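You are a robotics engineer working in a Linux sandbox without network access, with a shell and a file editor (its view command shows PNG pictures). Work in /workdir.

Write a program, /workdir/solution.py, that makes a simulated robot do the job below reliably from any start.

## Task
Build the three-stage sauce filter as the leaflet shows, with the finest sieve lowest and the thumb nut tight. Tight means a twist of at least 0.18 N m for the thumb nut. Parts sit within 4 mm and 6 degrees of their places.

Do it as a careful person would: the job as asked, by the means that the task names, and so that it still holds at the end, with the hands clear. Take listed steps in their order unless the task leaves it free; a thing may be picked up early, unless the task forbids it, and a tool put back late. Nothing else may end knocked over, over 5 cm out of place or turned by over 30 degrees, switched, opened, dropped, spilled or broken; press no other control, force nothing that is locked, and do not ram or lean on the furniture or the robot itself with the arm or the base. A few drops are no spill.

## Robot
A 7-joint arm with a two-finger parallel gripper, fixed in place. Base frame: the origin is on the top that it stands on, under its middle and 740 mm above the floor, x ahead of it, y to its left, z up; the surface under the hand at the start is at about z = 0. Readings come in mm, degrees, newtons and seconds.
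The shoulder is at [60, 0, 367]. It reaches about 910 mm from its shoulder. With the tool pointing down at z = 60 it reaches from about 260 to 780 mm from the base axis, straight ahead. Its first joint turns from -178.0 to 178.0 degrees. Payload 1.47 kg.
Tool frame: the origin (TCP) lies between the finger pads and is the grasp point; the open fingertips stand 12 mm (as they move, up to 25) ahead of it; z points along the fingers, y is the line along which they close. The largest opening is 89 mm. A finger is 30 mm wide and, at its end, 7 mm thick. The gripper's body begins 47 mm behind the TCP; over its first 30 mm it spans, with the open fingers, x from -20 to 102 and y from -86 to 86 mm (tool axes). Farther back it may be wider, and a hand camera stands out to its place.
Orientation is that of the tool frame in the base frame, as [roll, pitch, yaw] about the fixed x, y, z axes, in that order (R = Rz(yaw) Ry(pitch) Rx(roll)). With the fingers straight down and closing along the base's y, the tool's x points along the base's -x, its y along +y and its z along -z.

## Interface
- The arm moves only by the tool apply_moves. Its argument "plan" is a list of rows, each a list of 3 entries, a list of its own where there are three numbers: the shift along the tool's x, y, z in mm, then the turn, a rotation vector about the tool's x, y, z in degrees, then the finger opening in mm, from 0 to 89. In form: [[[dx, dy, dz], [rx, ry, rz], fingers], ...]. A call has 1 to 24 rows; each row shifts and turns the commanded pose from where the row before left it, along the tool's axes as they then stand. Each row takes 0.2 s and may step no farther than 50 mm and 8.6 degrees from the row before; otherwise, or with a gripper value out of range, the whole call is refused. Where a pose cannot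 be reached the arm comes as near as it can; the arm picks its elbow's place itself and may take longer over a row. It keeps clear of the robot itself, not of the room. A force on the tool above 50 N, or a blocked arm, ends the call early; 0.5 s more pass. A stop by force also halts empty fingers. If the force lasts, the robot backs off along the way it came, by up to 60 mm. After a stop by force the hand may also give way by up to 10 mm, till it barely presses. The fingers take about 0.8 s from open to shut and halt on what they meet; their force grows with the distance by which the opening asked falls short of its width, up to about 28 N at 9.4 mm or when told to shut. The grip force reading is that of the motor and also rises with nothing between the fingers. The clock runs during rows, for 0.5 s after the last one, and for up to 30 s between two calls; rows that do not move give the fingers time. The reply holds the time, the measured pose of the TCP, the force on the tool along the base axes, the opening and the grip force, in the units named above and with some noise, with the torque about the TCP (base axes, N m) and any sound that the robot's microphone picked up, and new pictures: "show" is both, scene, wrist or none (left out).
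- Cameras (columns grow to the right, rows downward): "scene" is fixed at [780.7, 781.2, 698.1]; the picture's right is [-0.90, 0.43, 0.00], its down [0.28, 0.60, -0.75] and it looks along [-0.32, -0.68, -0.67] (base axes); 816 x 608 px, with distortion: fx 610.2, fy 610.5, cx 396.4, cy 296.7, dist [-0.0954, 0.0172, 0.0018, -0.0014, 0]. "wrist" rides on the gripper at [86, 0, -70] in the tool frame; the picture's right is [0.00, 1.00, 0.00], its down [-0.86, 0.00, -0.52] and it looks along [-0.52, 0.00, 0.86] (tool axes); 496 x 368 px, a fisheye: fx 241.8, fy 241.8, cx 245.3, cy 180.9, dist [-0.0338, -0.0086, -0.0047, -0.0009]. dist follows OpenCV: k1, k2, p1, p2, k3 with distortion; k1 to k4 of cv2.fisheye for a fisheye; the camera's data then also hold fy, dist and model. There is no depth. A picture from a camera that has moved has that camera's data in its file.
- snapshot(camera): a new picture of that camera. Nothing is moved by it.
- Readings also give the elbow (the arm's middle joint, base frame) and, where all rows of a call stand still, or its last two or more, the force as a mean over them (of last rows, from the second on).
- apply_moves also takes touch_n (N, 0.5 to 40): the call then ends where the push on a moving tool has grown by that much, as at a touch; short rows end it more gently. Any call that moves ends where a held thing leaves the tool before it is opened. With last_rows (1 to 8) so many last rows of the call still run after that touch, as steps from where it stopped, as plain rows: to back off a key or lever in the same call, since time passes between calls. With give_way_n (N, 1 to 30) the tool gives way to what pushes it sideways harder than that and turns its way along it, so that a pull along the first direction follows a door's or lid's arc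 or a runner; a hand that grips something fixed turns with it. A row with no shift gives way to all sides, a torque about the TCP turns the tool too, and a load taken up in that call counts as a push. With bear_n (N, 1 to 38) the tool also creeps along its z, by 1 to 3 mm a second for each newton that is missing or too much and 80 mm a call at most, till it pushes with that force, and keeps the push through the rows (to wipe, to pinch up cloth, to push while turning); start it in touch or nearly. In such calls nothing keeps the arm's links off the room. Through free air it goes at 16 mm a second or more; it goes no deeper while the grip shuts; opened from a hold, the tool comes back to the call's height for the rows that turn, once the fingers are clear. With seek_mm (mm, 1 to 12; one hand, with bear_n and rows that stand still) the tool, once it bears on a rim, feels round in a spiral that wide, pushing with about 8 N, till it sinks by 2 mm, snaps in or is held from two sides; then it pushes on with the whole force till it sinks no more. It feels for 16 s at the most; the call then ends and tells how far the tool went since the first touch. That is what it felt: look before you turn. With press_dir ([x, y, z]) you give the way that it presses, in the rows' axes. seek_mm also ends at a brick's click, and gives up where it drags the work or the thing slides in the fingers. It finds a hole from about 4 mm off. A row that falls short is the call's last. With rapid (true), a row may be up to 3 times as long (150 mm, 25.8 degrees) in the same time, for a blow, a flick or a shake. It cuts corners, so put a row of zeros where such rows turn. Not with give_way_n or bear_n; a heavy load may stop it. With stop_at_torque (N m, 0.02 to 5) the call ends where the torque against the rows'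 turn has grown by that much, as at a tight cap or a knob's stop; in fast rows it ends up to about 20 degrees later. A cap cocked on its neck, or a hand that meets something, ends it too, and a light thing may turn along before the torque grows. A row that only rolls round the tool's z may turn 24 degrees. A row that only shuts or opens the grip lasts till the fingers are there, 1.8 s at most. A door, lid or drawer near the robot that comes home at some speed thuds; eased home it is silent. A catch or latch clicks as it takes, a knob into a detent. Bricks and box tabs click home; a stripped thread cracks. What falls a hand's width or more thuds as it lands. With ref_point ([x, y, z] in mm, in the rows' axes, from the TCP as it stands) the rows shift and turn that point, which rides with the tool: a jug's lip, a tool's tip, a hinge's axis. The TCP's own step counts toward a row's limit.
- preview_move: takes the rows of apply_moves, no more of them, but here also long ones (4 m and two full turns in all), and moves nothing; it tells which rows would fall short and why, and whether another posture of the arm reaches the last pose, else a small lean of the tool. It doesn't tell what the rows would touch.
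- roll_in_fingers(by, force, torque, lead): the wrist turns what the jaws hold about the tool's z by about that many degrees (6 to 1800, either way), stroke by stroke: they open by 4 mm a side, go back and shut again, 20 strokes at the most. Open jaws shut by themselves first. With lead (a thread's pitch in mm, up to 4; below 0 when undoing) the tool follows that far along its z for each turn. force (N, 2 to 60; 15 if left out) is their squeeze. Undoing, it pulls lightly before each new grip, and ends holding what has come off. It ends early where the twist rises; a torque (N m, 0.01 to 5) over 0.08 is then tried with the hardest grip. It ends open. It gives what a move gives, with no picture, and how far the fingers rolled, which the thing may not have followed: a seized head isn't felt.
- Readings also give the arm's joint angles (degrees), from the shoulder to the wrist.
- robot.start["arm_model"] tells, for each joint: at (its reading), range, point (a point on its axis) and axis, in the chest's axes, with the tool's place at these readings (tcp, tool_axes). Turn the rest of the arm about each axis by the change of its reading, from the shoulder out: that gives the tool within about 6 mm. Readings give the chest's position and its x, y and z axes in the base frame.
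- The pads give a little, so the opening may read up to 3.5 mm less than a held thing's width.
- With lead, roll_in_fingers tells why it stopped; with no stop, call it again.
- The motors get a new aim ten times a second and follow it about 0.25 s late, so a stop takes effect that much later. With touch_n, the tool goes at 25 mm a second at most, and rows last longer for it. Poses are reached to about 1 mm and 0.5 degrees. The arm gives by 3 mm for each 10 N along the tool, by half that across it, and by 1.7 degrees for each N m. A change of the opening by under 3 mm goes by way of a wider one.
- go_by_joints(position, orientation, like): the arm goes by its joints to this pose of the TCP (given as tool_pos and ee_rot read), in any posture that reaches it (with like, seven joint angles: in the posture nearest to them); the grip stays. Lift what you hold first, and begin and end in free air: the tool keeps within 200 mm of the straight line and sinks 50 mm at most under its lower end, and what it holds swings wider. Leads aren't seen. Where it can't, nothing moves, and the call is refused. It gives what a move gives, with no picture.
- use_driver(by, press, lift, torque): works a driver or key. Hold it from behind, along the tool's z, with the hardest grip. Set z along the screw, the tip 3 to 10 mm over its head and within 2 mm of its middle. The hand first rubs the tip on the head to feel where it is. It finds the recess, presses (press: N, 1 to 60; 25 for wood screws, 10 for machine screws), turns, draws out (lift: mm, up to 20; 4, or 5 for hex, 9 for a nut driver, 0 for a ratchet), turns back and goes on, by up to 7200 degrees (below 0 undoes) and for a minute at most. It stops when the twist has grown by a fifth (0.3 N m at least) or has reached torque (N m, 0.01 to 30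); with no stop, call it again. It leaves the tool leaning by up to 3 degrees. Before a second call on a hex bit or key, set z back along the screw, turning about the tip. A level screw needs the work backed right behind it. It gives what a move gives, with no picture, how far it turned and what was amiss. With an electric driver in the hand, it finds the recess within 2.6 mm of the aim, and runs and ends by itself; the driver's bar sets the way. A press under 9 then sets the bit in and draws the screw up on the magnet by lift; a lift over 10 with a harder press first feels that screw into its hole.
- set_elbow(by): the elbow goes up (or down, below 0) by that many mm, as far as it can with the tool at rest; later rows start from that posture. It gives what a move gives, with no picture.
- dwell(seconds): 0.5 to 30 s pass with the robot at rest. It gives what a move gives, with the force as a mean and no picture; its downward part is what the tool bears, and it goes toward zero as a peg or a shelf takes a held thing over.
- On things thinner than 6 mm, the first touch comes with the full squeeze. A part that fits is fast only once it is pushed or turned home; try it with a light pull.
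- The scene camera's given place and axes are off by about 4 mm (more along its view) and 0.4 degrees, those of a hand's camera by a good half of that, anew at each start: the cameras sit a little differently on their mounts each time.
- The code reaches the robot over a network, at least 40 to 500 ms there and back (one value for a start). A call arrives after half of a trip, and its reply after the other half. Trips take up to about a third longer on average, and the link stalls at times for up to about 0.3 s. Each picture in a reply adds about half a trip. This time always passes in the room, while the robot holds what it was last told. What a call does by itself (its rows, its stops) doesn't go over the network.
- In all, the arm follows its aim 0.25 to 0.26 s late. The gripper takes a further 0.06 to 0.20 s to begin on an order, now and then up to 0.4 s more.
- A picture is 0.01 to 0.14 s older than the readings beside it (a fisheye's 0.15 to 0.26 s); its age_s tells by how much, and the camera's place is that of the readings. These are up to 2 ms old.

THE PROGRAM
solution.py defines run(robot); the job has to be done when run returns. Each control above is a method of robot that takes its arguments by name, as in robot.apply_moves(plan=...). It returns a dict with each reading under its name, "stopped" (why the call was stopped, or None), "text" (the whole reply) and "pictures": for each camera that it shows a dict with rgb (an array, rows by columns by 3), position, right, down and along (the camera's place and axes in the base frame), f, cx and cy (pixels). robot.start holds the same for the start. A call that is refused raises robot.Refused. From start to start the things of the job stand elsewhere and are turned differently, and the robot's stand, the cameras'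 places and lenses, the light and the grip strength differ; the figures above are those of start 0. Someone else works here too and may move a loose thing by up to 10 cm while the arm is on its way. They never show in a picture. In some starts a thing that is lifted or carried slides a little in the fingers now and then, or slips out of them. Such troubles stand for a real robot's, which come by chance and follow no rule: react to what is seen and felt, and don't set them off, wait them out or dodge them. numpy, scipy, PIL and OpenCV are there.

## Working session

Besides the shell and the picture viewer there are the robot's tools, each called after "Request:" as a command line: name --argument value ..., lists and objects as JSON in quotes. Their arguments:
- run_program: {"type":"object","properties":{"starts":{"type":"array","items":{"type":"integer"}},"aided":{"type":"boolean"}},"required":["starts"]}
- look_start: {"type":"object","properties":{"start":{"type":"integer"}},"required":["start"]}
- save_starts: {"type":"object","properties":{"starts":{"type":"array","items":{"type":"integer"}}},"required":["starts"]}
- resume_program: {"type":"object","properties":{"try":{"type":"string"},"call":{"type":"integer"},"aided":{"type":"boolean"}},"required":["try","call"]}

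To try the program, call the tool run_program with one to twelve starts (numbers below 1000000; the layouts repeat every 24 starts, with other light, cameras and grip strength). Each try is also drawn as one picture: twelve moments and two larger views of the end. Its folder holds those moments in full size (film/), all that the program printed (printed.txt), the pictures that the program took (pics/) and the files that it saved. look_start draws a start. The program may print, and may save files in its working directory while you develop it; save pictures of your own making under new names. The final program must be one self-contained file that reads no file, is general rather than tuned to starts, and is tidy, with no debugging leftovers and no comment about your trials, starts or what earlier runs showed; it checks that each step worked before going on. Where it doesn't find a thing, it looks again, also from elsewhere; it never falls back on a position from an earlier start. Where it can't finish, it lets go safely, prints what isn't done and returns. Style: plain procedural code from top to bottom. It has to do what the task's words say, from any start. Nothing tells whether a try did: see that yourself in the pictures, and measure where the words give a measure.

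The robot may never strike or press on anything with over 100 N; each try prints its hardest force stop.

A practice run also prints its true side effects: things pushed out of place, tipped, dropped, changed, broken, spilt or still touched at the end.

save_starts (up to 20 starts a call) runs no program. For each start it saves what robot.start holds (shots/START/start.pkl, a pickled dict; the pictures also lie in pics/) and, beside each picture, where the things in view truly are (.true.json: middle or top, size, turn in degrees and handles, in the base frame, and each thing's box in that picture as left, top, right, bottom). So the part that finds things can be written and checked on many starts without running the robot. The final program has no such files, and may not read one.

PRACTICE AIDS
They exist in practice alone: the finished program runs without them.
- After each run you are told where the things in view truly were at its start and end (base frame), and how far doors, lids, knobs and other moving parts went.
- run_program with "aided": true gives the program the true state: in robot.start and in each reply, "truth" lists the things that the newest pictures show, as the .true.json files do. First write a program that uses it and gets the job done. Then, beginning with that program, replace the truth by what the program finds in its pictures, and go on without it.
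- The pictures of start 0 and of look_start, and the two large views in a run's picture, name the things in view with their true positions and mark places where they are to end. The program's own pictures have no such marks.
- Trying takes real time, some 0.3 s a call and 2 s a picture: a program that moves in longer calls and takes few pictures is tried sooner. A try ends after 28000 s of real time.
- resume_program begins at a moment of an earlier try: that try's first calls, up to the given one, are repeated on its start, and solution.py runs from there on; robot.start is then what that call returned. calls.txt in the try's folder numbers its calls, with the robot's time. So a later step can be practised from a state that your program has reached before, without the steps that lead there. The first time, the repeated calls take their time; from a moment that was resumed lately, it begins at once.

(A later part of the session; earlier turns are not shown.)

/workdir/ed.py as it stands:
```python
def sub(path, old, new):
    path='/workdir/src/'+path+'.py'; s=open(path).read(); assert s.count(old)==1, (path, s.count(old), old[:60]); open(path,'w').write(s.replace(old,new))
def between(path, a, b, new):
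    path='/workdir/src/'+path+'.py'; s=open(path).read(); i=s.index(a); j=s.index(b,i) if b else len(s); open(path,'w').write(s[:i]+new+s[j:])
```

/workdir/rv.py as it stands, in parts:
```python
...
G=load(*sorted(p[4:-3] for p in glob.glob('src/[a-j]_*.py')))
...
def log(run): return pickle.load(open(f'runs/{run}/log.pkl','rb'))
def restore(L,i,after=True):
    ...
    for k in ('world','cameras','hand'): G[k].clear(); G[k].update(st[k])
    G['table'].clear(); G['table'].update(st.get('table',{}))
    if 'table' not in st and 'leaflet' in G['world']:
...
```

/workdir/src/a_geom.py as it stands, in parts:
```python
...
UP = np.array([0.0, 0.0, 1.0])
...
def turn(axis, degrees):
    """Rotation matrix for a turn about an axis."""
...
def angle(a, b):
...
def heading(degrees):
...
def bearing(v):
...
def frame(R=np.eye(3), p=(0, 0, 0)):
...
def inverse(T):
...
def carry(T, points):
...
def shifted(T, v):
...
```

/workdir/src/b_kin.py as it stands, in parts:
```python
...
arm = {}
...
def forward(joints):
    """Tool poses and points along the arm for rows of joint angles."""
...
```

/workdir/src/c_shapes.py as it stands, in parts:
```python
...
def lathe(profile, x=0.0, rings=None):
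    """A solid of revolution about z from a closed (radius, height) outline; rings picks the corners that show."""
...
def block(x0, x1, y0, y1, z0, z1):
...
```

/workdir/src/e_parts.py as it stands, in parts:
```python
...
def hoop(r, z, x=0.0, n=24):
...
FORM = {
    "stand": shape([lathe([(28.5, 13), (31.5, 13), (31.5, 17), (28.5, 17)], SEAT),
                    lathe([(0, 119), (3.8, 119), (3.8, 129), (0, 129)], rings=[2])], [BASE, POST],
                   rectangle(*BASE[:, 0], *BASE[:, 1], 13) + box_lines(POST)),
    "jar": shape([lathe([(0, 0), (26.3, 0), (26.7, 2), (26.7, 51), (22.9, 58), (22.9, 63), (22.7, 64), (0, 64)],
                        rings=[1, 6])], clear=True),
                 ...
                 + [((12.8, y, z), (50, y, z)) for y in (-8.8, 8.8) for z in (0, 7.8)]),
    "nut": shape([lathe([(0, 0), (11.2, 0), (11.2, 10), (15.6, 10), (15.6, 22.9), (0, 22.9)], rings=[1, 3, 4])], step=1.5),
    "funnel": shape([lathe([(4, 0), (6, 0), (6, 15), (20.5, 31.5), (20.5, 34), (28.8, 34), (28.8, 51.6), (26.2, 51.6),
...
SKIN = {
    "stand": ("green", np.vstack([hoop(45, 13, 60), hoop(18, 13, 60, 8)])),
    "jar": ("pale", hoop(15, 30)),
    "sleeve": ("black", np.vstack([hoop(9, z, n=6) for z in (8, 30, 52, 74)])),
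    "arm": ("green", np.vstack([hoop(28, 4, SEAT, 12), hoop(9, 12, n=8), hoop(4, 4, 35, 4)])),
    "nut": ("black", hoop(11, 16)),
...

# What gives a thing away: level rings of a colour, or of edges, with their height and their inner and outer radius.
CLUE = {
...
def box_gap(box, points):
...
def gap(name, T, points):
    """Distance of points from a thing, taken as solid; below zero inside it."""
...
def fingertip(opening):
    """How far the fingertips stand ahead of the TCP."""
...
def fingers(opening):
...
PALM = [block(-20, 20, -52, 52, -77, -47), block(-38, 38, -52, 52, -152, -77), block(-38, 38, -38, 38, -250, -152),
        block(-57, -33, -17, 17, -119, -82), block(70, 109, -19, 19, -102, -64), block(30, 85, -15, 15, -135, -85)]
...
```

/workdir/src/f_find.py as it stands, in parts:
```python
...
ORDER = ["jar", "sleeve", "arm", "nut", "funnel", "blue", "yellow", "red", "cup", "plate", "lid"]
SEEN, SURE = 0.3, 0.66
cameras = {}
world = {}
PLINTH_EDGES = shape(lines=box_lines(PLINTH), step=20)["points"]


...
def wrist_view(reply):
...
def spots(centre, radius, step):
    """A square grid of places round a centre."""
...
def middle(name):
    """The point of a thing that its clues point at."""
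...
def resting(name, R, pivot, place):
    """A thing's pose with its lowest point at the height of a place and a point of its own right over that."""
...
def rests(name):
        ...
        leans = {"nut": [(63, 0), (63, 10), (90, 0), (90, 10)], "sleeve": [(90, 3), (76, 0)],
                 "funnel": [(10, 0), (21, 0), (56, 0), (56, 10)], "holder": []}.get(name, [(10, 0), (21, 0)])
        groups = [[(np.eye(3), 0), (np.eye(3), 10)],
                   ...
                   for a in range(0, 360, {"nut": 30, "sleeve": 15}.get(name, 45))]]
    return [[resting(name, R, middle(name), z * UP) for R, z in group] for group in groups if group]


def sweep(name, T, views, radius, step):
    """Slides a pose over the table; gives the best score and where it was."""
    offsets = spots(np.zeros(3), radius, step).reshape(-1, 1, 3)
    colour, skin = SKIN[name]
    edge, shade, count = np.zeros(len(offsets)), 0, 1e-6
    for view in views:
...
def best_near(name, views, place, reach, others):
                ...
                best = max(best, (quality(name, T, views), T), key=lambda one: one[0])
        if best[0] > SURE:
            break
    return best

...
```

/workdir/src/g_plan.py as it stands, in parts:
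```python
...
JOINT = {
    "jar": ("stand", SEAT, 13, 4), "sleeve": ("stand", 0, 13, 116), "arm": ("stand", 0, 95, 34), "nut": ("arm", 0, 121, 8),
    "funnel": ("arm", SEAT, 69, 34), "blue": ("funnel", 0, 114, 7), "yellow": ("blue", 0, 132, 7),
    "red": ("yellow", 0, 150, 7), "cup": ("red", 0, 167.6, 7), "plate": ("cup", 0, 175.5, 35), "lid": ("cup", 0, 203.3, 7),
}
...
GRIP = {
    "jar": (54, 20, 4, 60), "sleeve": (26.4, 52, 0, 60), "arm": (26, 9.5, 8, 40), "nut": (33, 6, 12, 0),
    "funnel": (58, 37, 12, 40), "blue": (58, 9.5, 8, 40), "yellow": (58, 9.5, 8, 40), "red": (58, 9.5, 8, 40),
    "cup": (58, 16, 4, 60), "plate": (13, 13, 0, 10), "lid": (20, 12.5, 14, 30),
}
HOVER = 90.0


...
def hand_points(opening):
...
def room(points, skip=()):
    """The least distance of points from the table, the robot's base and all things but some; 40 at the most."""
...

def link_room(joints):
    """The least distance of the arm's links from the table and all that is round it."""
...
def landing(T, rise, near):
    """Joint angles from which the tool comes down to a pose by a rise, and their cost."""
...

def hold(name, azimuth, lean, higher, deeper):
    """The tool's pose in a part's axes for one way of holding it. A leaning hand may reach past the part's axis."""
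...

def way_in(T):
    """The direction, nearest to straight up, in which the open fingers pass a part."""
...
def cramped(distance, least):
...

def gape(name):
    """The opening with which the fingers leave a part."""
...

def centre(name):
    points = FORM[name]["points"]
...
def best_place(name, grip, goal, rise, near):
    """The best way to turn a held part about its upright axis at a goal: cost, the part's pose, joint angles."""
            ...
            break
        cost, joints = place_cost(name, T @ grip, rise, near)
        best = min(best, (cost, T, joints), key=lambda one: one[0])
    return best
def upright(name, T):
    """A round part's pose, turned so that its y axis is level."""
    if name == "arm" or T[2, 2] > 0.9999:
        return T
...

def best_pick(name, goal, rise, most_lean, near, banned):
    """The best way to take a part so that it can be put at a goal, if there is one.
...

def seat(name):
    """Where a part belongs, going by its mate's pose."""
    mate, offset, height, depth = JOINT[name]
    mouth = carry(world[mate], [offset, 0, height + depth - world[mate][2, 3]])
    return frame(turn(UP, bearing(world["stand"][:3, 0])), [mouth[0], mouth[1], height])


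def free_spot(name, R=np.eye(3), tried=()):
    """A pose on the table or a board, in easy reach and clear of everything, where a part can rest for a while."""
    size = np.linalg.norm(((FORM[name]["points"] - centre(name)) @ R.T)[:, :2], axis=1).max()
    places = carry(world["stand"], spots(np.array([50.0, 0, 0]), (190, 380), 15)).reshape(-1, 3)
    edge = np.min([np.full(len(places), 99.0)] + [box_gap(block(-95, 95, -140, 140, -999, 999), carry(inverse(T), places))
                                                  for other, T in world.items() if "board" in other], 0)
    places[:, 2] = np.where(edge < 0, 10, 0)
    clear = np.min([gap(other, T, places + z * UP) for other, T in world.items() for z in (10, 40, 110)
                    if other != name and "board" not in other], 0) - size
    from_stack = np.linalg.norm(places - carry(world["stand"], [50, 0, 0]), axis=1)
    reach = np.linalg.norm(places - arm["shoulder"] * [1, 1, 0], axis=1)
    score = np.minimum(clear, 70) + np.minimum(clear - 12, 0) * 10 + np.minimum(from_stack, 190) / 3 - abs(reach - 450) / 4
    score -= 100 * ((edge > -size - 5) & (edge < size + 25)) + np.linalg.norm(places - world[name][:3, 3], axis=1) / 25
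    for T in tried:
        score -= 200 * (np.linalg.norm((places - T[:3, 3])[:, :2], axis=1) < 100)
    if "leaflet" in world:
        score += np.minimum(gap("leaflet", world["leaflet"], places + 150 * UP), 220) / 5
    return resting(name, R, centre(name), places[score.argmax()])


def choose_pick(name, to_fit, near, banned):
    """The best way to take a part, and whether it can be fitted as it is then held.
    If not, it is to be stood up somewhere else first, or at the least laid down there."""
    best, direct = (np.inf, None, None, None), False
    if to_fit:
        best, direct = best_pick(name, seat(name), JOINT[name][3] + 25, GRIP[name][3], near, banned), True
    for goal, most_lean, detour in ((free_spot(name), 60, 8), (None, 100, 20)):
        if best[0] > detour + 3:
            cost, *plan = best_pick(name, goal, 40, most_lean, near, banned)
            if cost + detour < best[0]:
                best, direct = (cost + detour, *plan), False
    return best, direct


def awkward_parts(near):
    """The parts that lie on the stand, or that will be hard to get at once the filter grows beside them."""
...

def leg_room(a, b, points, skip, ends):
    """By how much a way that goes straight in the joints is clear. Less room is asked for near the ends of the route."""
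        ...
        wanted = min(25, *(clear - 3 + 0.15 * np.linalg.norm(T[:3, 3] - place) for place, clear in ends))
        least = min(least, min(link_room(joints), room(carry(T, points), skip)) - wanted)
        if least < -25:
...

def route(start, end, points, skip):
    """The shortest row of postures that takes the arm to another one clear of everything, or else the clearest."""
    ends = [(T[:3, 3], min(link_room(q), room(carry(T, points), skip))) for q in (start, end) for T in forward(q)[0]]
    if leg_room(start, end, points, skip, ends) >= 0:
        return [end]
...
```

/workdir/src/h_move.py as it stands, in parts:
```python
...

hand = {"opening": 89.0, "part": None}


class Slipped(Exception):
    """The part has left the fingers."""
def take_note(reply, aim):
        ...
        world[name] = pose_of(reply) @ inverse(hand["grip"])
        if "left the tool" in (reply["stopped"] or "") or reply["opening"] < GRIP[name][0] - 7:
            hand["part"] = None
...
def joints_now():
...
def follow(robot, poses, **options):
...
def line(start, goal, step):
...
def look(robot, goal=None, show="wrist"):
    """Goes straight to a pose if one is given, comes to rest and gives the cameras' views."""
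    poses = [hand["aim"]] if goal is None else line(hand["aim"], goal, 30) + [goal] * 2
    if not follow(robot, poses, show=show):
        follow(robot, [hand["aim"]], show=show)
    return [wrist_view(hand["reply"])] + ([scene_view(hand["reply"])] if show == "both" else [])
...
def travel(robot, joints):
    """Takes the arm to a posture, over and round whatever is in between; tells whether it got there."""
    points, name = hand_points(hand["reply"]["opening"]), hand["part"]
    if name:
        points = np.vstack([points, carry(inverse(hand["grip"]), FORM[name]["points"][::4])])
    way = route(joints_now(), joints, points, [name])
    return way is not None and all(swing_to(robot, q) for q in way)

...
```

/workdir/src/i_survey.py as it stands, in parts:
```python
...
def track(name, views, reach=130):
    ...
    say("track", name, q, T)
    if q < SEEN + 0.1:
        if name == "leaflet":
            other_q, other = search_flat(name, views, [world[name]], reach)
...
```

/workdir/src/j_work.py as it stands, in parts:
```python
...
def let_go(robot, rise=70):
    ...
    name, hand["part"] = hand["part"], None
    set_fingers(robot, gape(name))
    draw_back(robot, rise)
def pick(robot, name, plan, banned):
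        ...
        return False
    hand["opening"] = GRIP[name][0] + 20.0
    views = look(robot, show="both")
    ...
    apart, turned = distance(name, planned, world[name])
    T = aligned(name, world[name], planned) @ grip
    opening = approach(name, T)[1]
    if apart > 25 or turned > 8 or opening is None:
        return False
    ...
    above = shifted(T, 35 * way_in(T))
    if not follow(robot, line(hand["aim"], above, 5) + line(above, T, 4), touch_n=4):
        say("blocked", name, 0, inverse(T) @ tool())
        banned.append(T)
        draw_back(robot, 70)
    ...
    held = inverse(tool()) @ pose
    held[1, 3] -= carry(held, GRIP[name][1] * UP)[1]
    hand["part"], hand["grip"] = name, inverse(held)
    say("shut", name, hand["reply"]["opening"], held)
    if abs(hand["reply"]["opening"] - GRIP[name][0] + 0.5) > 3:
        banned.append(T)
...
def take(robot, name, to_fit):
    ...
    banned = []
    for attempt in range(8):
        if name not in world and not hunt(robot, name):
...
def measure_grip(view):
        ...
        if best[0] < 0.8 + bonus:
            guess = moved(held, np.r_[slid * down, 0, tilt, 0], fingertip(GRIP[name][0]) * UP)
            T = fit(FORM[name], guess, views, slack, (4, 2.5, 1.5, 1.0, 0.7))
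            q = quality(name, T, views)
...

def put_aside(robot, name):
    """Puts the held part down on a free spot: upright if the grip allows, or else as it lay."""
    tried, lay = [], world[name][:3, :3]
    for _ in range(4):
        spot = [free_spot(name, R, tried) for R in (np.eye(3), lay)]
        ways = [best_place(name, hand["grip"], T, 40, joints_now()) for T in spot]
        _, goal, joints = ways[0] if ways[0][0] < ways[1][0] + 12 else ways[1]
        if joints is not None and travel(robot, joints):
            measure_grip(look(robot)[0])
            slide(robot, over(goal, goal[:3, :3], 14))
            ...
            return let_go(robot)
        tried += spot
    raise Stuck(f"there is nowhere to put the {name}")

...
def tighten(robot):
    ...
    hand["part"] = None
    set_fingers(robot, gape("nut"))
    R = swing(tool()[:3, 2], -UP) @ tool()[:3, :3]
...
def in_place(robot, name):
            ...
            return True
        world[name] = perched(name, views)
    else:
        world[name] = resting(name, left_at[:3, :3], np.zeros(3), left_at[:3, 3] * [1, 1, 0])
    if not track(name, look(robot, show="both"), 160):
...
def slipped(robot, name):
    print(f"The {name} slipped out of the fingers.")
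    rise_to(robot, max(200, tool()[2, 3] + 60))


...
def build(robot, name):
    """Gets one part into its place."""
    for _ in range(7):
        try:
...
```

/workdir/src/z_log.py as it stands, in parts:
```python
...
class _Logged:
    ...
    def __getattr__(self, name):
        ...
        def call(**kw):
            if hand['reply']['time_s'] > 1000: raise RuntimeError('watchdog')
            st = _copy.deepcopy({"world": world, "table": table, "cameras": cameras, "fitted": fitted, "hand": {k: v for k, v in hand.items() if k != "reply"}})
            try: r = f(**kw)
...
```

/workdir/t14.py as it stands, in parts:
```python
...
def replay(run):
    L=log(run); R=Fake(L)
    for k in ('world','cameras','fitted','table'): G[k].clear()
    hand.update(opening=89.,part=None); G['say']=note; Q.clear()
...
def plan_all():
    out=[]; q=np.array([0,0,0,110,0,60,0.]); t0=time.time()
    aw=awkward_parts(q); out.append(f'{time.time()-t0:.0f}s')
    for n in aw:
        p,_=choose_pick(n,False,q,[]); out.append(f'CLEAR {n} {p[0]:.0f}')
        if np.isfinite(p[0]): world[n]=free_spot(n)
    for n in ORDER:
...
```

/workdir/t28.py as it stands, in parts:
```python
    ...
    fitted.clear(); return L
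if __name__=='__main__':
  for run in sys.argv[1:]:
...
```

View /workdir/my/rv.png

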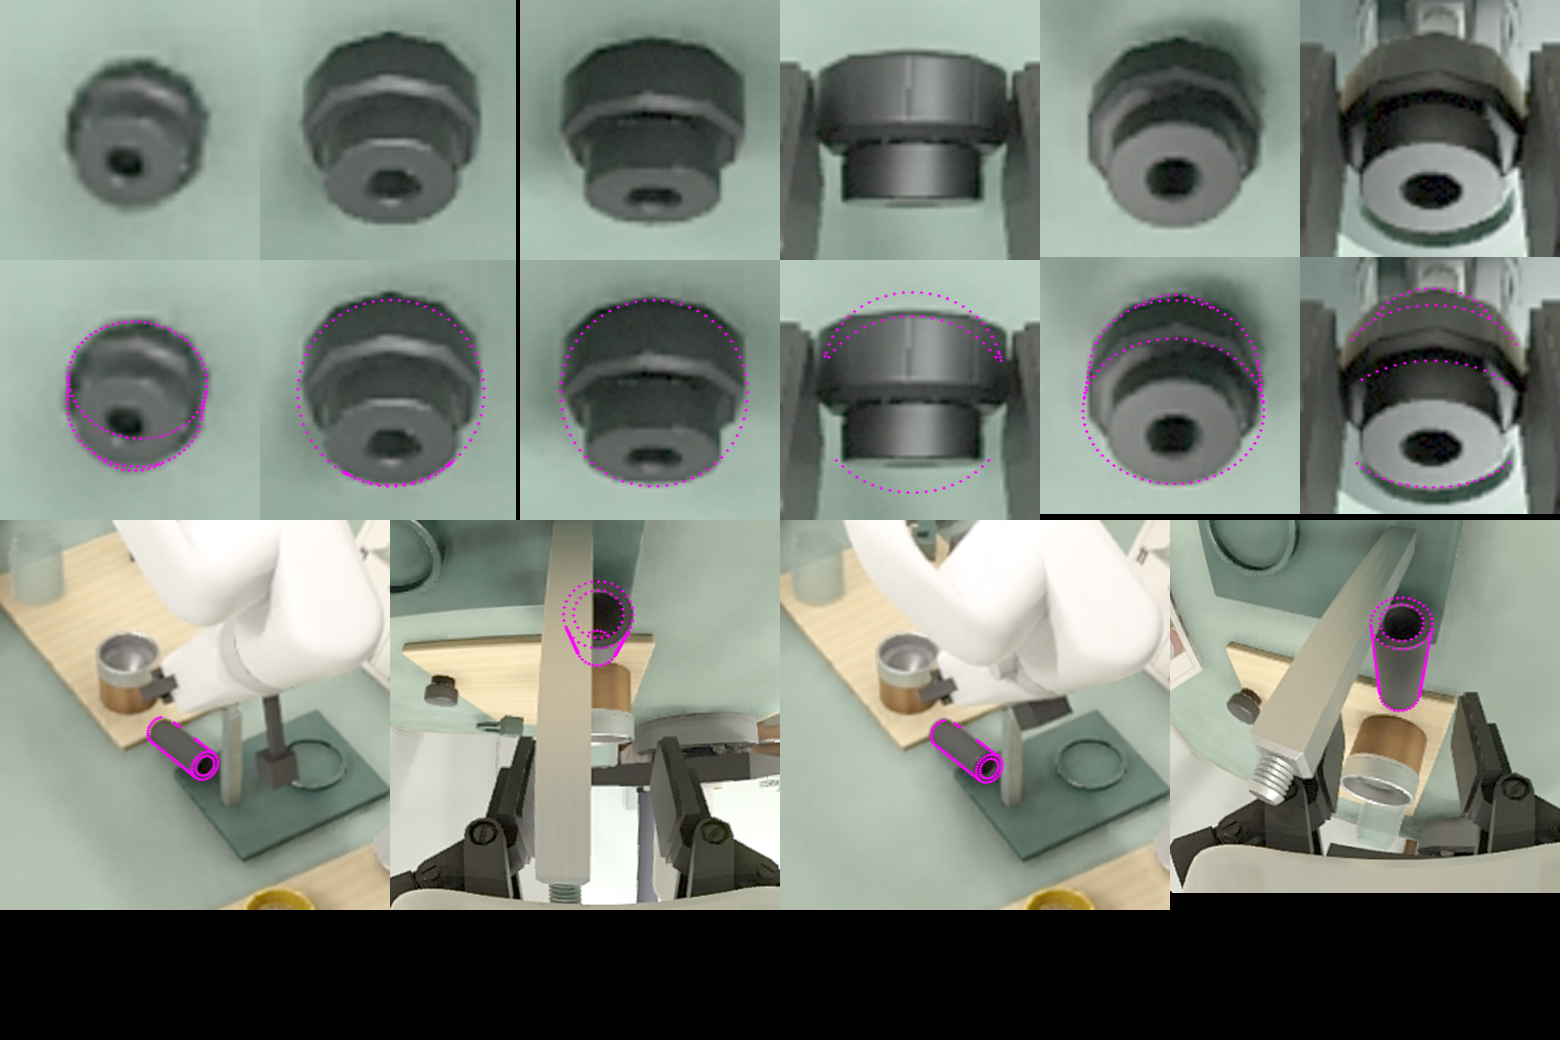

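```bash
cd /workdir; rm -rf src_bak2; cp -r src src_bak2; python - <<'E'
from ed import *
# ---- planning
sub('g_plan','''HOVER = 90.0
''','''
# For a part that is taken from the side or from below: its greatest width, the height at which it has that,
# and the tilt at which it is put down on its way to being upright.
BELLY = {
    "jar": (54, 28, 90), "sleeve": (26.4, 41, 90), "arm": (26, 15, 0), "nut": (33, 16.5, 90), "funnel": (58, 43, 90),
    "blue": (58, 15.5, 90), "yellow": (58, 15.5, 90), "red": (58, 15.5, 90), "cup": (58, 25, 90),
    "plate": (49.5, 1.2, 40), "lid": (60, 8, 50),
}
HOVER = 90.0
hand = {"opening": 89.0, "part": None}
''')
sub('h_move','''hand = {"opening": 89.0, "part": None}


class''','''class''')
sub('g_plan','''def link_room(joints):''','''def hand_room(poses, opening, skip):
    """The least distance of the hand, in some poses, from all things but some. The thin post is looked at on its own."""
    least = room(np.array([carry(T, hand_points(opening)) for T in poses]), skip)
    if "stand" in world:
        post = np.vstack([carry(inverse(T) @ world["stand"], np.outer(np.linspace(20, 122, 18), UP)) for T in poses])
        least = min(least, *(box_gap(box, post).min() - 7 for box in fingers(opening) + PALM))
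    return least


def link_room(joints):''')
between('g_plan','def hold(','def way_in(','''def width(name, grip):
    """How wide a part is where a grip has it."""
    return (GRIP if grip[2, 2] < -0.42 else BELLY)[name][0]


def hold(name, azimuth, lean, higher, deeper):
    """The tool's pose in a part's axes for one way of holding it. A leaning hand may reach past the part's axis."""
    R = turn(UP, azimuth) @ np.diag([1.0, -1, -1]) @ turn([0, 1, 0], lean)
    if abs(lean) <= 60:
        _, height, extra, _ = GRIP[name]
        tip = (height + higher + extra * abs(np.sin(np.radians(lean)))) * UP + deeper * R[:, 2] * [1, 1, 0]
    else:
        tip = BELLY[name][1] * UP + higher * R[:, 0] + deeper * R[:, 2]
    return frame(R, tip - fingertip(width(name, R)) * R[:, 2])


def depths(lean):
    """The choices for how high and how deep the fingers take a part, each with its cost."""
    if abs(lean) > 60:
        return [(higher, deeper, abs(higher) / 8 + (9 - deeper) / 5) for higher in (0, 6, -6, 11, -11) for deeper in (9, 4)]
    shallow = 2 * np.sin(np.radians(lean)) ** 2
    return [(0, 0, shallow), (3, 0, shallow + 1)] + ([(0, 8, 0)] if lean else [])


''')
between('g_plan','def gape(','def centre(','''def gape(name, grip):
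    """The opening with which the fingers leave a part."""
    return width(name, grip) + (6 if name == "plate" else 10)


def approach(name, pose, grip):
    """What it costs to bring the open fingers down to a grip on a part, and how far to open them for it."""
    T, shut, best = pose @ grip, width(name, grip), (np.inf, None)
    for opening, least, cost in ((shut + 20, 2.5, 0), (shut + 8, 0.5, 5)):
        if cost < best[0]:
            way = [shifted(T, rise * way_in(T)) for rise in (0, 15, 35, 60, HOVER)]
            clear = min(hand_room(way, opening, [name]), hand_room([T], shut, [name]))
            best = min(best, (cost + cramped(clear, least), opening), key=lambda one: one[0])
    return best


def place_cost(name, pose, grip, rise, near):
    """What it costs to bring a held part down to a pose; also gives the joint angles to start from."""
    joints, cost = landing(pose @ grip, rise * UP, near)
    if joints is None or link_room(joints) < 15:
        return np.inf, None
    way = [shifted(pose @ grip, z * UP) for z in np.linspace(0, max(rise, 60), 4)]
    return cost + cramped(hand_room(way, gape(name, grip), [name, "cup"] if name == "plate" else [name]), 1.5), joints


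''')
sub('g_plan','place_cost(name, T @ grip, rise, near)\n','place_cost(name, T, grip, rise, near)\n')
sub('g_plan','''    if name == "arm" or T[2, 2] > 0.9999:''','''    if name == "arm" or abs(T[2, 2]) > 0.9999:''')
between('g_plan','def best_pick(','def awkward_parts(','''def seat(name):
    """Where a part belongs, going by its mate's pose."""
    mate, offset, height, depth = JOINT[name]
    mouth = carry(world[mate], [offset, 0, height + depth - world[mate][2, 3]])
    return frame(turn(UP, bearing(world["stand"][:3, 0])), [mouth[0], mouth[1], height])


def free_spot(name, tried=()):
    """A place on the table or a board, in easy reach and clear of everything, where a part can rest for a while."""
    size = np.linalg.norm(FORM[name]["points"] - centre(name), axis=1).max()
    places = carry(world["stand"], spots(np.array([50.0, 0, 0]), (190, 380), 15)).reshape(-1, 3)
    edge = np.min([np.full(len(places), 99.0)] + [box_gap(block(-95, 95, -140, 140, -999, 999), carry(inverse(T), places))
                                                  for other, T in world.items() if "board" in other], 0)
    places[:, 2] = np.where(edge < 0, 10, 0)
    clear = np.min([gap(other, T, places + z * UP) for other, T in world.items() for z in (10, 40, 110)
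                    if other != name and "board" not in other], 0) - size
    from_stack = np.linalg.norm(places - carry(world["stand"], [50, 0, 0]), axis=1)
    reach = np.linalg.norm(places - arm["shoulder"] * [1, 1, 0], axis=1)
    score = np.minimum(clear, 70) + np.minimum(clear - 12, 0) * 10 + np.minimum(from_stack, 190) / 3 - abs(reach - 450) / 4
    score -= 100 * ((edge > -size - 5) & (edge < size + 25)) + np.linalg.norm(places - world[name][:3, 3], axis=1) / 25
    for place in tried:
        score -= 200 * (np.linalg.norm(places - place, axis=1) < 100)
    if "leaflet" in world:
        score += np.minimum(gap("leaflet", world["leaflet"], places + 150 * UP), 220) / 5
    return places[score.argmax()]


def best_rest(name, grip, spot, tilt, near):
    """The best way to put a held part down on a spot, tilted so far toward where the hand would be upright."""
    R = turn(np.cross(UP, grip[:3, 2]), tilt)
    return best_place(name, grip, resting(name, R, centre(name), spot), 40, near)


def best_pick(name, spot, tilt, most_lean, near, banned):
    """The best way to take a part so that it can be put on a spot with a tilt or, with no spot, be fitted.
    Gives the cost, the part's pose, the tool's pose in the part's axes and the joint angles above it."""
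    poses = [upright(name, world[name])]
    if name == "sleeve":
        poses.append(poses[0] @ frame(turn([0, 1, 0], 180), [0, 0, 82]))
    options = []
    for T in poses:
        for azimuth in range(0, 360, 90 if name == "arm" else 15):
            for lean in range(-most_lean, most_lean + 1, 10):
                tool = T @ hold(name, azimuth, lean, 0, 0)
                if tool[2, 2] < -0.35 and not any(np.abs(tool - old)[:3, :3].max() < 0.15 for old in banned):
                    joints, cost = landing(tool, HOVER * way_in(tool), near)
                    cost += ((abs(lean) - tilt) / 25) ** 2 + (angle(tool[:3, 2], -UP) / 35) ** 2 * (tilt > 0)
                    options += [(cost + more, T, (azimuth, lean, *depth), joints) for *depth, more in depths(lean)]
    best, places = (np.inf, None, None, None), {}
    for cost, T, way, joints in sorted(options, key=lambda one: one[0]):
        if cost + min(places.values(), default=0) * 0.5 >= best[0] or cost > 25:
            break
        grip = hold(name, *way)
        cost += approach(name, T, grip)[0]
        if cost < best[0]:
            key = way if name == "arm" else way[1:]
            if key not in places:
                places[key] = (best_place(name, grip, seat(name), JOINT[name][3] + 25, near) if spot is None else
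                               best_rest(name, grip, spot, tilt, near))[0]
            cost += places[key] + cramped(link_room(joints), 12)
            best = min(best, (cost, T, grip, joints), key=lambda one: one[0])
    return best


def choose_pick(name, to_fit, near, banned):
    """The best way to take a part, and whether it can be fitted as it is then held.
    If not, it is to be stood up somewhere else first, or at the least laid on its side there."""
    best, direct = (np.inf, None, None, None), False
    if to_fit:
        best, direct = best_pick(name, None, 0, GRIP[name][3], near, banned), True
    fallen = world[name][2, 2] < 0.7
    for tilt, most_lean, detour in [(0, 60, 8)] + [(BELLY[name][2], 150, 16)] * fallen.item():
        if best[0] > detour + 3:
            cost, *plan = best_pick(name, free_spot(name), tilt, most_lean, near, banned)
            if cost + detour < best[0]:
                best, direct = (cost + detour, *plan), False
    return best, direct


''')
sub('g_plan','''    for tilt, most_lean, detour in [(0, 60, 8)] + [(BELLY[name][2], 150, 16)] * fallen.item():
''','''    for tilt, most_lean, detour in [(0, 60, 8)] + ([(BELLY[name][2], 150, 16)] if fallen else []):
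''')
sub('g_plan','''def leg_room(a, b, points, skip, ends):''','''def posture_room(joints):
    """The least distance of the arm, the hand and what it holds from everything else."""
    T, name = forward(joints)[0][0], hand["part"]
    least = min(link_room(joints), hand_room([T], hand["reply"]["opening"], [name]))
    return min(least, room(carry(T @ inverse(hand["grip"]), FORM[name]["points"][::4]), [name])) if name else least


def leg_room(a, b, ends):''')
sub('g_plan','''min(link_room(joints), room(carry(T, points), skip)) - wanted)''','''posture_room(joints) - wanted)''')
sub('g_plan','''def route(start, end, points, skip):''','''def route(start, end):''')
sub('g_plan','''[(T[:3, 3], min(link_room(q), room(carry(T, points), skip))) for q in (start, end) for T in forward(q)[0]]
    if leg_room(start, end, points, skip, ends) >= 0:''','''[(forward(q)[0][0, :3, 3], posture_room(q)) for q in (start, end)]
    if leg_room(start, end, ends) >= 0:''')
sub('g_plan','leg_room(a, b, points, skip, ends)','leg_room(a, b, ends)')
sub('h_move','''    points, name = hand_points(hand["reply"]["opening"]), hand["part"]
    if name:
        points = np.vstack([points, carry(inverse(hand["grip"]), FORM[name]["points"][::4])])
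    way = route(joints_now(), joints, points, [name])
''','''    way = route(joints_now(), joints)
''')
sub('h_move','reply["opening"] < GRIP[name][0] - 7','reply["opening"] < width(name, hand["grip"]) - 7')
sub('h_move','''    poses = [hand["aim"]] if goal is None else line(hand["aim"], goal, 30) + [goal] * 2
    if not follow(robot, poses, show=show):
''','''    if goal is None or not follow(robot, line(hand["aim"], goal, 10) + [goal] * 2, show=show, touch_n=5):
''')
# ---- work
sub('j_work','set_fingers(robot, gape(name))','set_fingers(robot, gape(name, hand["grip"]))')
sub('j_work','set_fingers(robot, gape("nut"))','set_fingers(robot, gape("nut", hand["grip"]))')
sub('j_work','hand["opening"] = GRIP[name][0] + 20.0','hand["opening"] = width(name, grip) + 20.0')
sub('j_work','''    T = aligned(name, world[name], planned) @ grip
    opening = approach(name, T)[1]
''','''    pose = aligned(name, world[name], planned)
    T, opening = pose @ grip, approach(name, pose, grip)[1]
''')
sub('j_work','''    if not follow(robot, line(hand["aim"], above, 5) + line(above, T, 4), touch_n=4):
''','''    follow(robot, line(hand["aim"], above, 5) + line(above, T, 4), touch_n=4)
    if np.linalg.norm((T - tool())[:3, 3]) > 3:
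''')
sub('j_work','held[1, 3] -= carry(held, GRIP[name][1] * UP)[1]','held[1, 3] -= carry(held, carry(grip, 15 * UP) * UP)[1]')
sub('j_work','abs(hand["reply"]["opening"] - GRIP[name][0] + 0.5)','abs(hand["reply"]["opening"] - width(name, grip) + 0.5)')
sub('j_work','fingertip(GRIP[name][0]) * UP)\n','fingertip(width(name, hand["grip"])) * UP)\n')
sub('j_work','for attempt in range(8):','for attempt in range(12):')
sub('j_work','for _ in range(7):','for _ in range(9):')
between('j_work','def put_aside(','            measure_grip(look','''def put_aside(robot, name):
    """Puts the held part down on a free spot: upright if the grip allows, or else on its side."""
    tried = []
    for _ in range(4):
        tried.append(free_spot(name, tried))
        stood, laid = (best_rest(name, hand["grip"], tried[-1], tilt, joints_now()) for tilt in (0, BELLY[name][2]))
        _, goal, joints = stood if hand["grip"][2, 2] < -0.42 else laid
        if joints is not None and travel(robot, joints):
''')
sub('j_work','''        stood, laid = (best_rest(name, hand["grip"], tried[-1], tilt, joints_now()) for tilt in (0, BELLY[name][2]))
        _, goal, joints = stood if hand["grip"][2, 2] < -0.42 else laid
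''','''        _, goal, joints = best_rest(name, hand["grip"], tried[-1], tilt, joints_now())
''')
sub('j_work','''    tried = []
    for _ in range(4):''','''    tried, tilt = [], 0 if hand["grip"][2, 2] < -0.42 else BELLY[name][2]
    for _ in range(4):''')
sub('j_work','''        tried += spot
''','')
sub('j_work','''    print(f"The {name} slipped out of the fingers.")
''','''    print(f"The {name} slipped out of the fingers.")
    fallen.add(name)
''')
sub('g_plan','''    fallen = world[name][2, 2] < 0.7
''','''    lying = world[name][2, 2] < 0.7
''')
sub('g_plan','if fallen else []','if lying else []')
sub('j_work','''        world[name] = perched(name, views)
''','''        world[name] = perched(name, views)
        fallen.add(name)
''')
# ---- finding
sub('f_find','''world = {}
''','''world = {}
fallen = set()
''')
sub('f_find','''                 "funnel": [(10, 0), (21, 0), (56, 0), (56, 10)], "holder": []}''','''                 "holder": []}''')
sub('f_find','''    return [[resting(name, R, middle(name), z * UP)''','''        for tilt in TUMBLED.get(name, ()) if name in fallen else ():
            groups.append([(turn(heading(a), tilt), z) for z in (0, 10) for a in range(0, 360, 360 if tilt == 180 else 20)])
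    return [[resting(name, R, middle(name), z * UP)''')
sub('f_find','''        if best[0] > SURE:
            break
    return best''','''        if best[0] > SURE and name not in fallen:
            break
    return best''')
sub('e_parts','''# What gives a thing away''','''# The tilts at which a part may come to rest after a fall.
TUMBLED = {"jar": (90, 180), "nut": (180,), "funnel": (56, 90, 180), "blue": (90, 180), "yellow": (90, 180),
           "red": (90, 180), "cup": (90, 180), "plate": (124,), "lid": (143, 180)}

# What gives a thing away''')
sub('f_find','''def sweep(name, T, views, radius, step):''','''def skin_of(name, T):
    """A thing's colour and the points that show it; a knob doesn't show under its disc."""
    return ("pale", hoop(18, 1)) if name in ("plate", "lid") and T[2, 2] < -0.3 else SKIN[name]


def sweep(name, T, views, radius, step):''')
s=open('/workdir/src/f_find.py').read(); s=s.replace('colour, skin = SKIN[name]\n','colour, skin = skin_of(name, T)\n'); open('/workdir/src/f_find.py','w').write(s)
sub('i_survey','''    if q < SEEN + 0.1:
''','''    if q < SEEN + 0.1 or name in fallen:
''')
sub('e_parts','''lathe([(0, 0), (11.2, 0), (11.2, 10), (15.6, 10), (15.6, 22.9), (0, 22.9)], rings=[1, 3, 4])], step=1.5)''','''lathe([(0, 10), (4, 10), (4, 0), (11.2, 0), (11.2, 10), (15.6, 10), (15.6, 22.9), (0, 22.9)],
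                        rings=[2, 3, 4, 5, 6])], step=1.5)''')
E
sed -i 's/"table": table,/"table": table, "fallen": fallen,/' src/z_log.py
sed -i "s/    G\['table'\].clear();/    G['fallen'].clear(); G['fallen'].update(st.get('fallen',())); G['table'].clear();/" rv.py
sed -i "s/for k in ('world','cameras','fitted','table')/for k in ('world','cameras','fitted','table','fallen')/; s/world\[n\]=free_spot(n)/world[n]=resting(n,np.eye(3),centre(n),free_spot(n))/" t14.py
./mk.sh; cat > t29.py <<'E'
from t28 import *
def show_plan(n,q=np.array([0,0,0,110,0,60,0.]),to_fit=True):
    t0=time.time(); (c,T,g,j),d=choose_pick(n,to_fit,q,[])
    if T is None: return print('   ',n,'none')
    tl=T@g; lean=angle(g[:3,2],-UP); tilt=0 if lean<65 else BELLY[n][2]
    pj=best_place(n,g,seat(n),JOINT[n][3]+25,q) if d else best_rest(n,g,free_spot(n),tilt,q)
    print('   ',n,'direct' if d else f'aside{tilt}',f'{c:.1f} lean {lean:.0f} slant {angle(tl[:3,2],-UP):.0f}','hi',j.round().astype(int),'appr',np.round(approach(n,T,g),1),'place',f'{pj[0]:.1f}',pj[2].round().astype(int),f'{time.time()-t0:.0f}s')
if __name__=='__main__':
  for a in sys.argv[1:]:
    run,n=a.split(':'); after_survey(run); print(a); show_plan(n)
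    for m in ORDER[:ORDER.index(n)]: world[m]=seat(m)
    show_plan(n)
E
./par.sh t29.py 013_start28:sleeve 014_start61:sleeve 009_start16:sleeve 013_start32:nut 013_start47:plate 014_start58:sleeve 014_start58:nut 012_start35:sleeve; python - <<'E'
from t29 import *
L=log('014_start58')
for i in (35,38,45,102,106,155):
    restore(L,i); fallen.add('nut'); v=[wrist_view(L[i][2])]; G['say']=lambda t,n,q,T: print(f'{t} {q:.2f} {angle(T[:3,2],UP):.0f}',carry(T,centre('nut')).round(1),end=' | '); track('nut',v); print()
after_survey('014_start48')
for n in TUMBLED:
    w=world[n].copy()
    for tilt in TUMBLED[n]:
        world[n]=resting(n,turn(heading(70),tilt),centre(n),free_spot(n)); print(tilt,end=''); show_plan(n,to_fit=False)
    world[n]=w
E
```

```text
013_start28:sleeve
    sleeve direct 12.8 lean 40 slant 50 hi [-28  61 -62 106  44 104 156] appr [ 7.1 34.4] place 0.6 [-45  36  -8  85   0  99  -8] 7s
    sleeve direct 18.4 lean 60 slant 34 hi [-74  19 -13 133  22  62 -16] appr [ 9.4 34.4] place 1.4 [ -77   52   16   71   14  113 -152] 8s
009_start16:sleeve
    sleeve direct 6.8 lean 50 slant 56 hi [ 40  62 -26  69  -1 103 152] appr [ 0.6 46.4] place 0.6 [ 22  34 -10  93  -8 101 -16] 4s
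    sleeve direct 6.8 lean 50 slant 56 hi [ 40  62 -26  69  -1 103 152] appr [ 0.6 46.4] place 0.6 [ 22  34 -10  93  -8 101 -16] 4s
013_start47:plate
    plate aside0 11.8 lean 30 slant 26 hi [-16  64  -7  62  -1  30  -8] appr [ 1. 33.] place 1.2 [-20  42 -18 105  -6  60 148] 1s
    plate aside0 11.8 lean 30 slant 26 hi [-16  64  -7  62  -1  30  -8] appr [ 1. 33.] place 1.2 [-20  42 -18 105  -6  60 148] 2s
014_start58:nut
    nut aside0 17.5 lean 60 slant 15 hi [  5  22  -6 123  -3  50  52] appr [ 1.9 53. ] place 1.8 [  0  57 -25  97 -24  73 144] 6s
    nut aside90 19.0 lean 80 slant 13 hi [  17    8  -21  150  -24   14 -116] appr [ 1.3 53. ] place 1.1 [-33  24  -8 142   0   5  20] 8s
014_start61:sleeve
    sleeve aside90 21.1 lean 100 slant 3 hi [ -26    4    5  153   -5   20 -152] appr [ 2.  46.4] place 1.3 [-37  24  -3 141   2   5   4] 18s
    sleeve aside90 21.1 lean 100 slant 3 hi [ -26    4    5  153   -5   20 -152] appr [ 2.  46.4] place 1.3 [-37  24  -3 141   2   5   4] 22s
013_start32:nut
    nut aside90 17.6 lean 90 slant 1 hi [  17   45    4   85   -2   51 -120] appr [ 0.8 53. ] place 0.7 [ 48  25   2 134  -3  21   8] 2s
    nut aside90 17.6 lean 90 slant 1 hi [  17   45    4   85   -2   51 -120] appr [ 0.8 53. ] place 0.7 [ 48  25   2 134  -3  21   8] 2s
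014_start58:sleeve
    sleeve direct 8.9 lean 60 slant 14 hi [-30  14  10 133   6  45  24] appr [ 0.6 46.4] place 1.0 [ -40   56   18   64   18  112 -144] 3s
    sleeve direct 9.2 lean 60 slant 14 hi [-30  14  10 133   6  45  24] appr [ 0.9 46.4] place 1.0 [ -40   56   18   64   18  112 -144] 3s
012_start35:sleeve
    sleeve direct 10.9 lean 60 slant 31 hi [ 45  52 -15  72  -3  84 152] appr [ 1.6 46.4] place 1.7 [-53  34  57 125  47  47  52] 2s
    sleeve direct 11.3 lean 50 slant 41 hi [ 44  66 -15  50  -5 101 152] appr [ 4.1 46.4] place 1.0 [ 40  59 -14  51 -13 114 -32] 5s
track 0.51 60 [366.5 354.6  10.4] |    search 0.56 3 [366.5 348.5  11.2] | 
track 0.51 55 [367.2 346.9  16.5] |    search 0.51 56 [367.4 347.   16.7] | 
track 0.33 56 [367.4 350.1  10.5] |    search 0.50 178 [367.9 342.1  16.3] | 
track 0.56 0 [336.8 221.2  11.4] |    search 0.59 5 [336.6 221.1  13.1] | 
track 0.42 0 [331.5 224.   11.5] |    search 0.55 178 [333.3 222.1  14.6] | 
track 0.45 0 [ 386.4 -305.2   11.5] |    search 0.48 177 [ 387.6 -303.3   14.9] | 
90    jar aside0 12.4 lean 30 slant 61 hi [ -17   54   42  104   12   74 -152] appr [ 1.3 74. ] place 0.4 [ 48  40   1 102 -15  66 -16] 1s
180    jar aside90 21.7 lean 120 slant 60 hi [ 75  48 -12  93 -31  87 148] appr [ 0.2 74. ] place 0.5 [ 49  41   1 102 -15  65 -16] 1s
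180    nut none
56    funnel aside0 9.5 lean 10 slant 46 hi [ -11   45   39  106    8   69 -152] appr [ 0.7 78. ] place 0.1 [ 32  25   8 126   5  38  36] 2s
90    funnel aside0 14.5 lean 50 slant 42 hi [  4  31  19 116  30  61  16] appr [ 1.4 78. ] place 0.9 [ -11   42   36  118   28   51 -136] 1s
180    funnel aside90 25.9 lean 120 slant 60 hi [ 68  58 -10  78 -23  96 152] appr [ 2.1 78. ] place 0.4 [ 48  39   1 105 -15  64 -16] 13s
90    blue aside0 13.8 lean 40 slant 52 hi [ -18   46   43  112   12   65 -152] appr [ 0.7 78. ] place 1.1 [ 61  43  -4 104 -28  65 -28] 1s
180    blue aside90 25.8 lean 120 slant 60 hi [ 68  58 -10  78 -23  96 152] appr [ 2. 78.] place 0.4 [ 49  41   1 101 -14  66 -16] 9s
90    yellow aside0 13.8 lean 40 slant 52 hi [ -18   46   43  112   12   65 -152] appr [ 0.7 78. ] place 1.1 [ 61  43  -4 104 -28  65 -28] 1s
180    yellow aside90 25.8 lean 120 slant 60 hi [ 68  58 -10  78 -23  96 152] appr [ 2. 78.] place 0.4 [ 49  41   1 101 -14  66 -16] 10s
90    red aside0 13.8 lean 40 slant 52 hi [ -18   46   43  112   12   65 -152] appr [ 0.7 78. ] place 1.1 [ 61  43  -4 104 -28  65 -28] 1s
180    red aside90 25.8 lean 120 slant 60 hi [ 68  58 -10  78 -23  96 152] appr [ 2. 78.] place 0.4 [ 49  41   1 101 -14  66 -16] 10s
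90    cup aside0 13.4 lean 40 slant 52 hi [ -18   46   43  113   13   64 -152] appr [ 0.6 78. ] place 0.8 [ 61  42  -4 104 -29  66 -28] 1s
180    cup aside90 23.3 lean 120 slant 60 hi [ 68  57 -10  78 -23  97 152] appr [ 1.1 78. ] place 0.5 [ 48  41   1 103 -15  65 -16] 4s
124    plate aside40 24.0 lean 80 slant 44 hi [  11   38   19  106   22   70 -144] appr [ 1.2 69.5] place 1.3 [ 53  48   3  94 -25  75 -20] 5s
143    lid aside50 25.5 lean 110 slant 33 hi [ 12  32  21 113  17  59  40] appr [ 0.6 80. ] place 1.2 [ 70  58  -9  85 -29  87 152] 5s
180    lid none
```

```bash
cd /workdir && ls && wc -l src/*.py && cat mk.sh
```

```text
__pycache__
dev.py
ed.py
geo1.py
geo2.py
geo3.py
geo4.py
geo5.py
kin_test.py
mk.sh
my
o.sh
o1.txt
o2.txt
par.sh
pics
runs
rv.py
rv2.py
shots
solution.py
src
src_bak1
src_bak2
start0
t1.py
t10.py
t11.py
t12.py
t13.py
t14.py
t15.py
t16.py
t17.py
t18.py
t19.py
t2.py
t20.py
t21.py
t22.py
t23.py
t24.py
t25.py
t26.py
t27.py
t28.py
t29.py
t3.py
t30.py
t31.py
t32.py
t33.py
t4.py
t5.py
t6.py
t7.py
t8.py
t9.py
   63 src/a_geom.py
   75 src/b_kin.py
  100 src/c_shapes.py
  181 src/d_view.py
  163 src/e_parts.py
  311 src/f_find.py
  337 src/g_plan.py
   91 src/h_move.py
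  172 src/i_survey.py
  382 src/j_work.py
   24 src/x_hand.py
   53 src/x_show.py
   71 src/x_t.py
   35 src/z_log.py
 2058 total
#!/bin/bash
cd /workdir; cat src/[a-j]_*.py src/z_log.py > solution.py; python -c "import solution"
```

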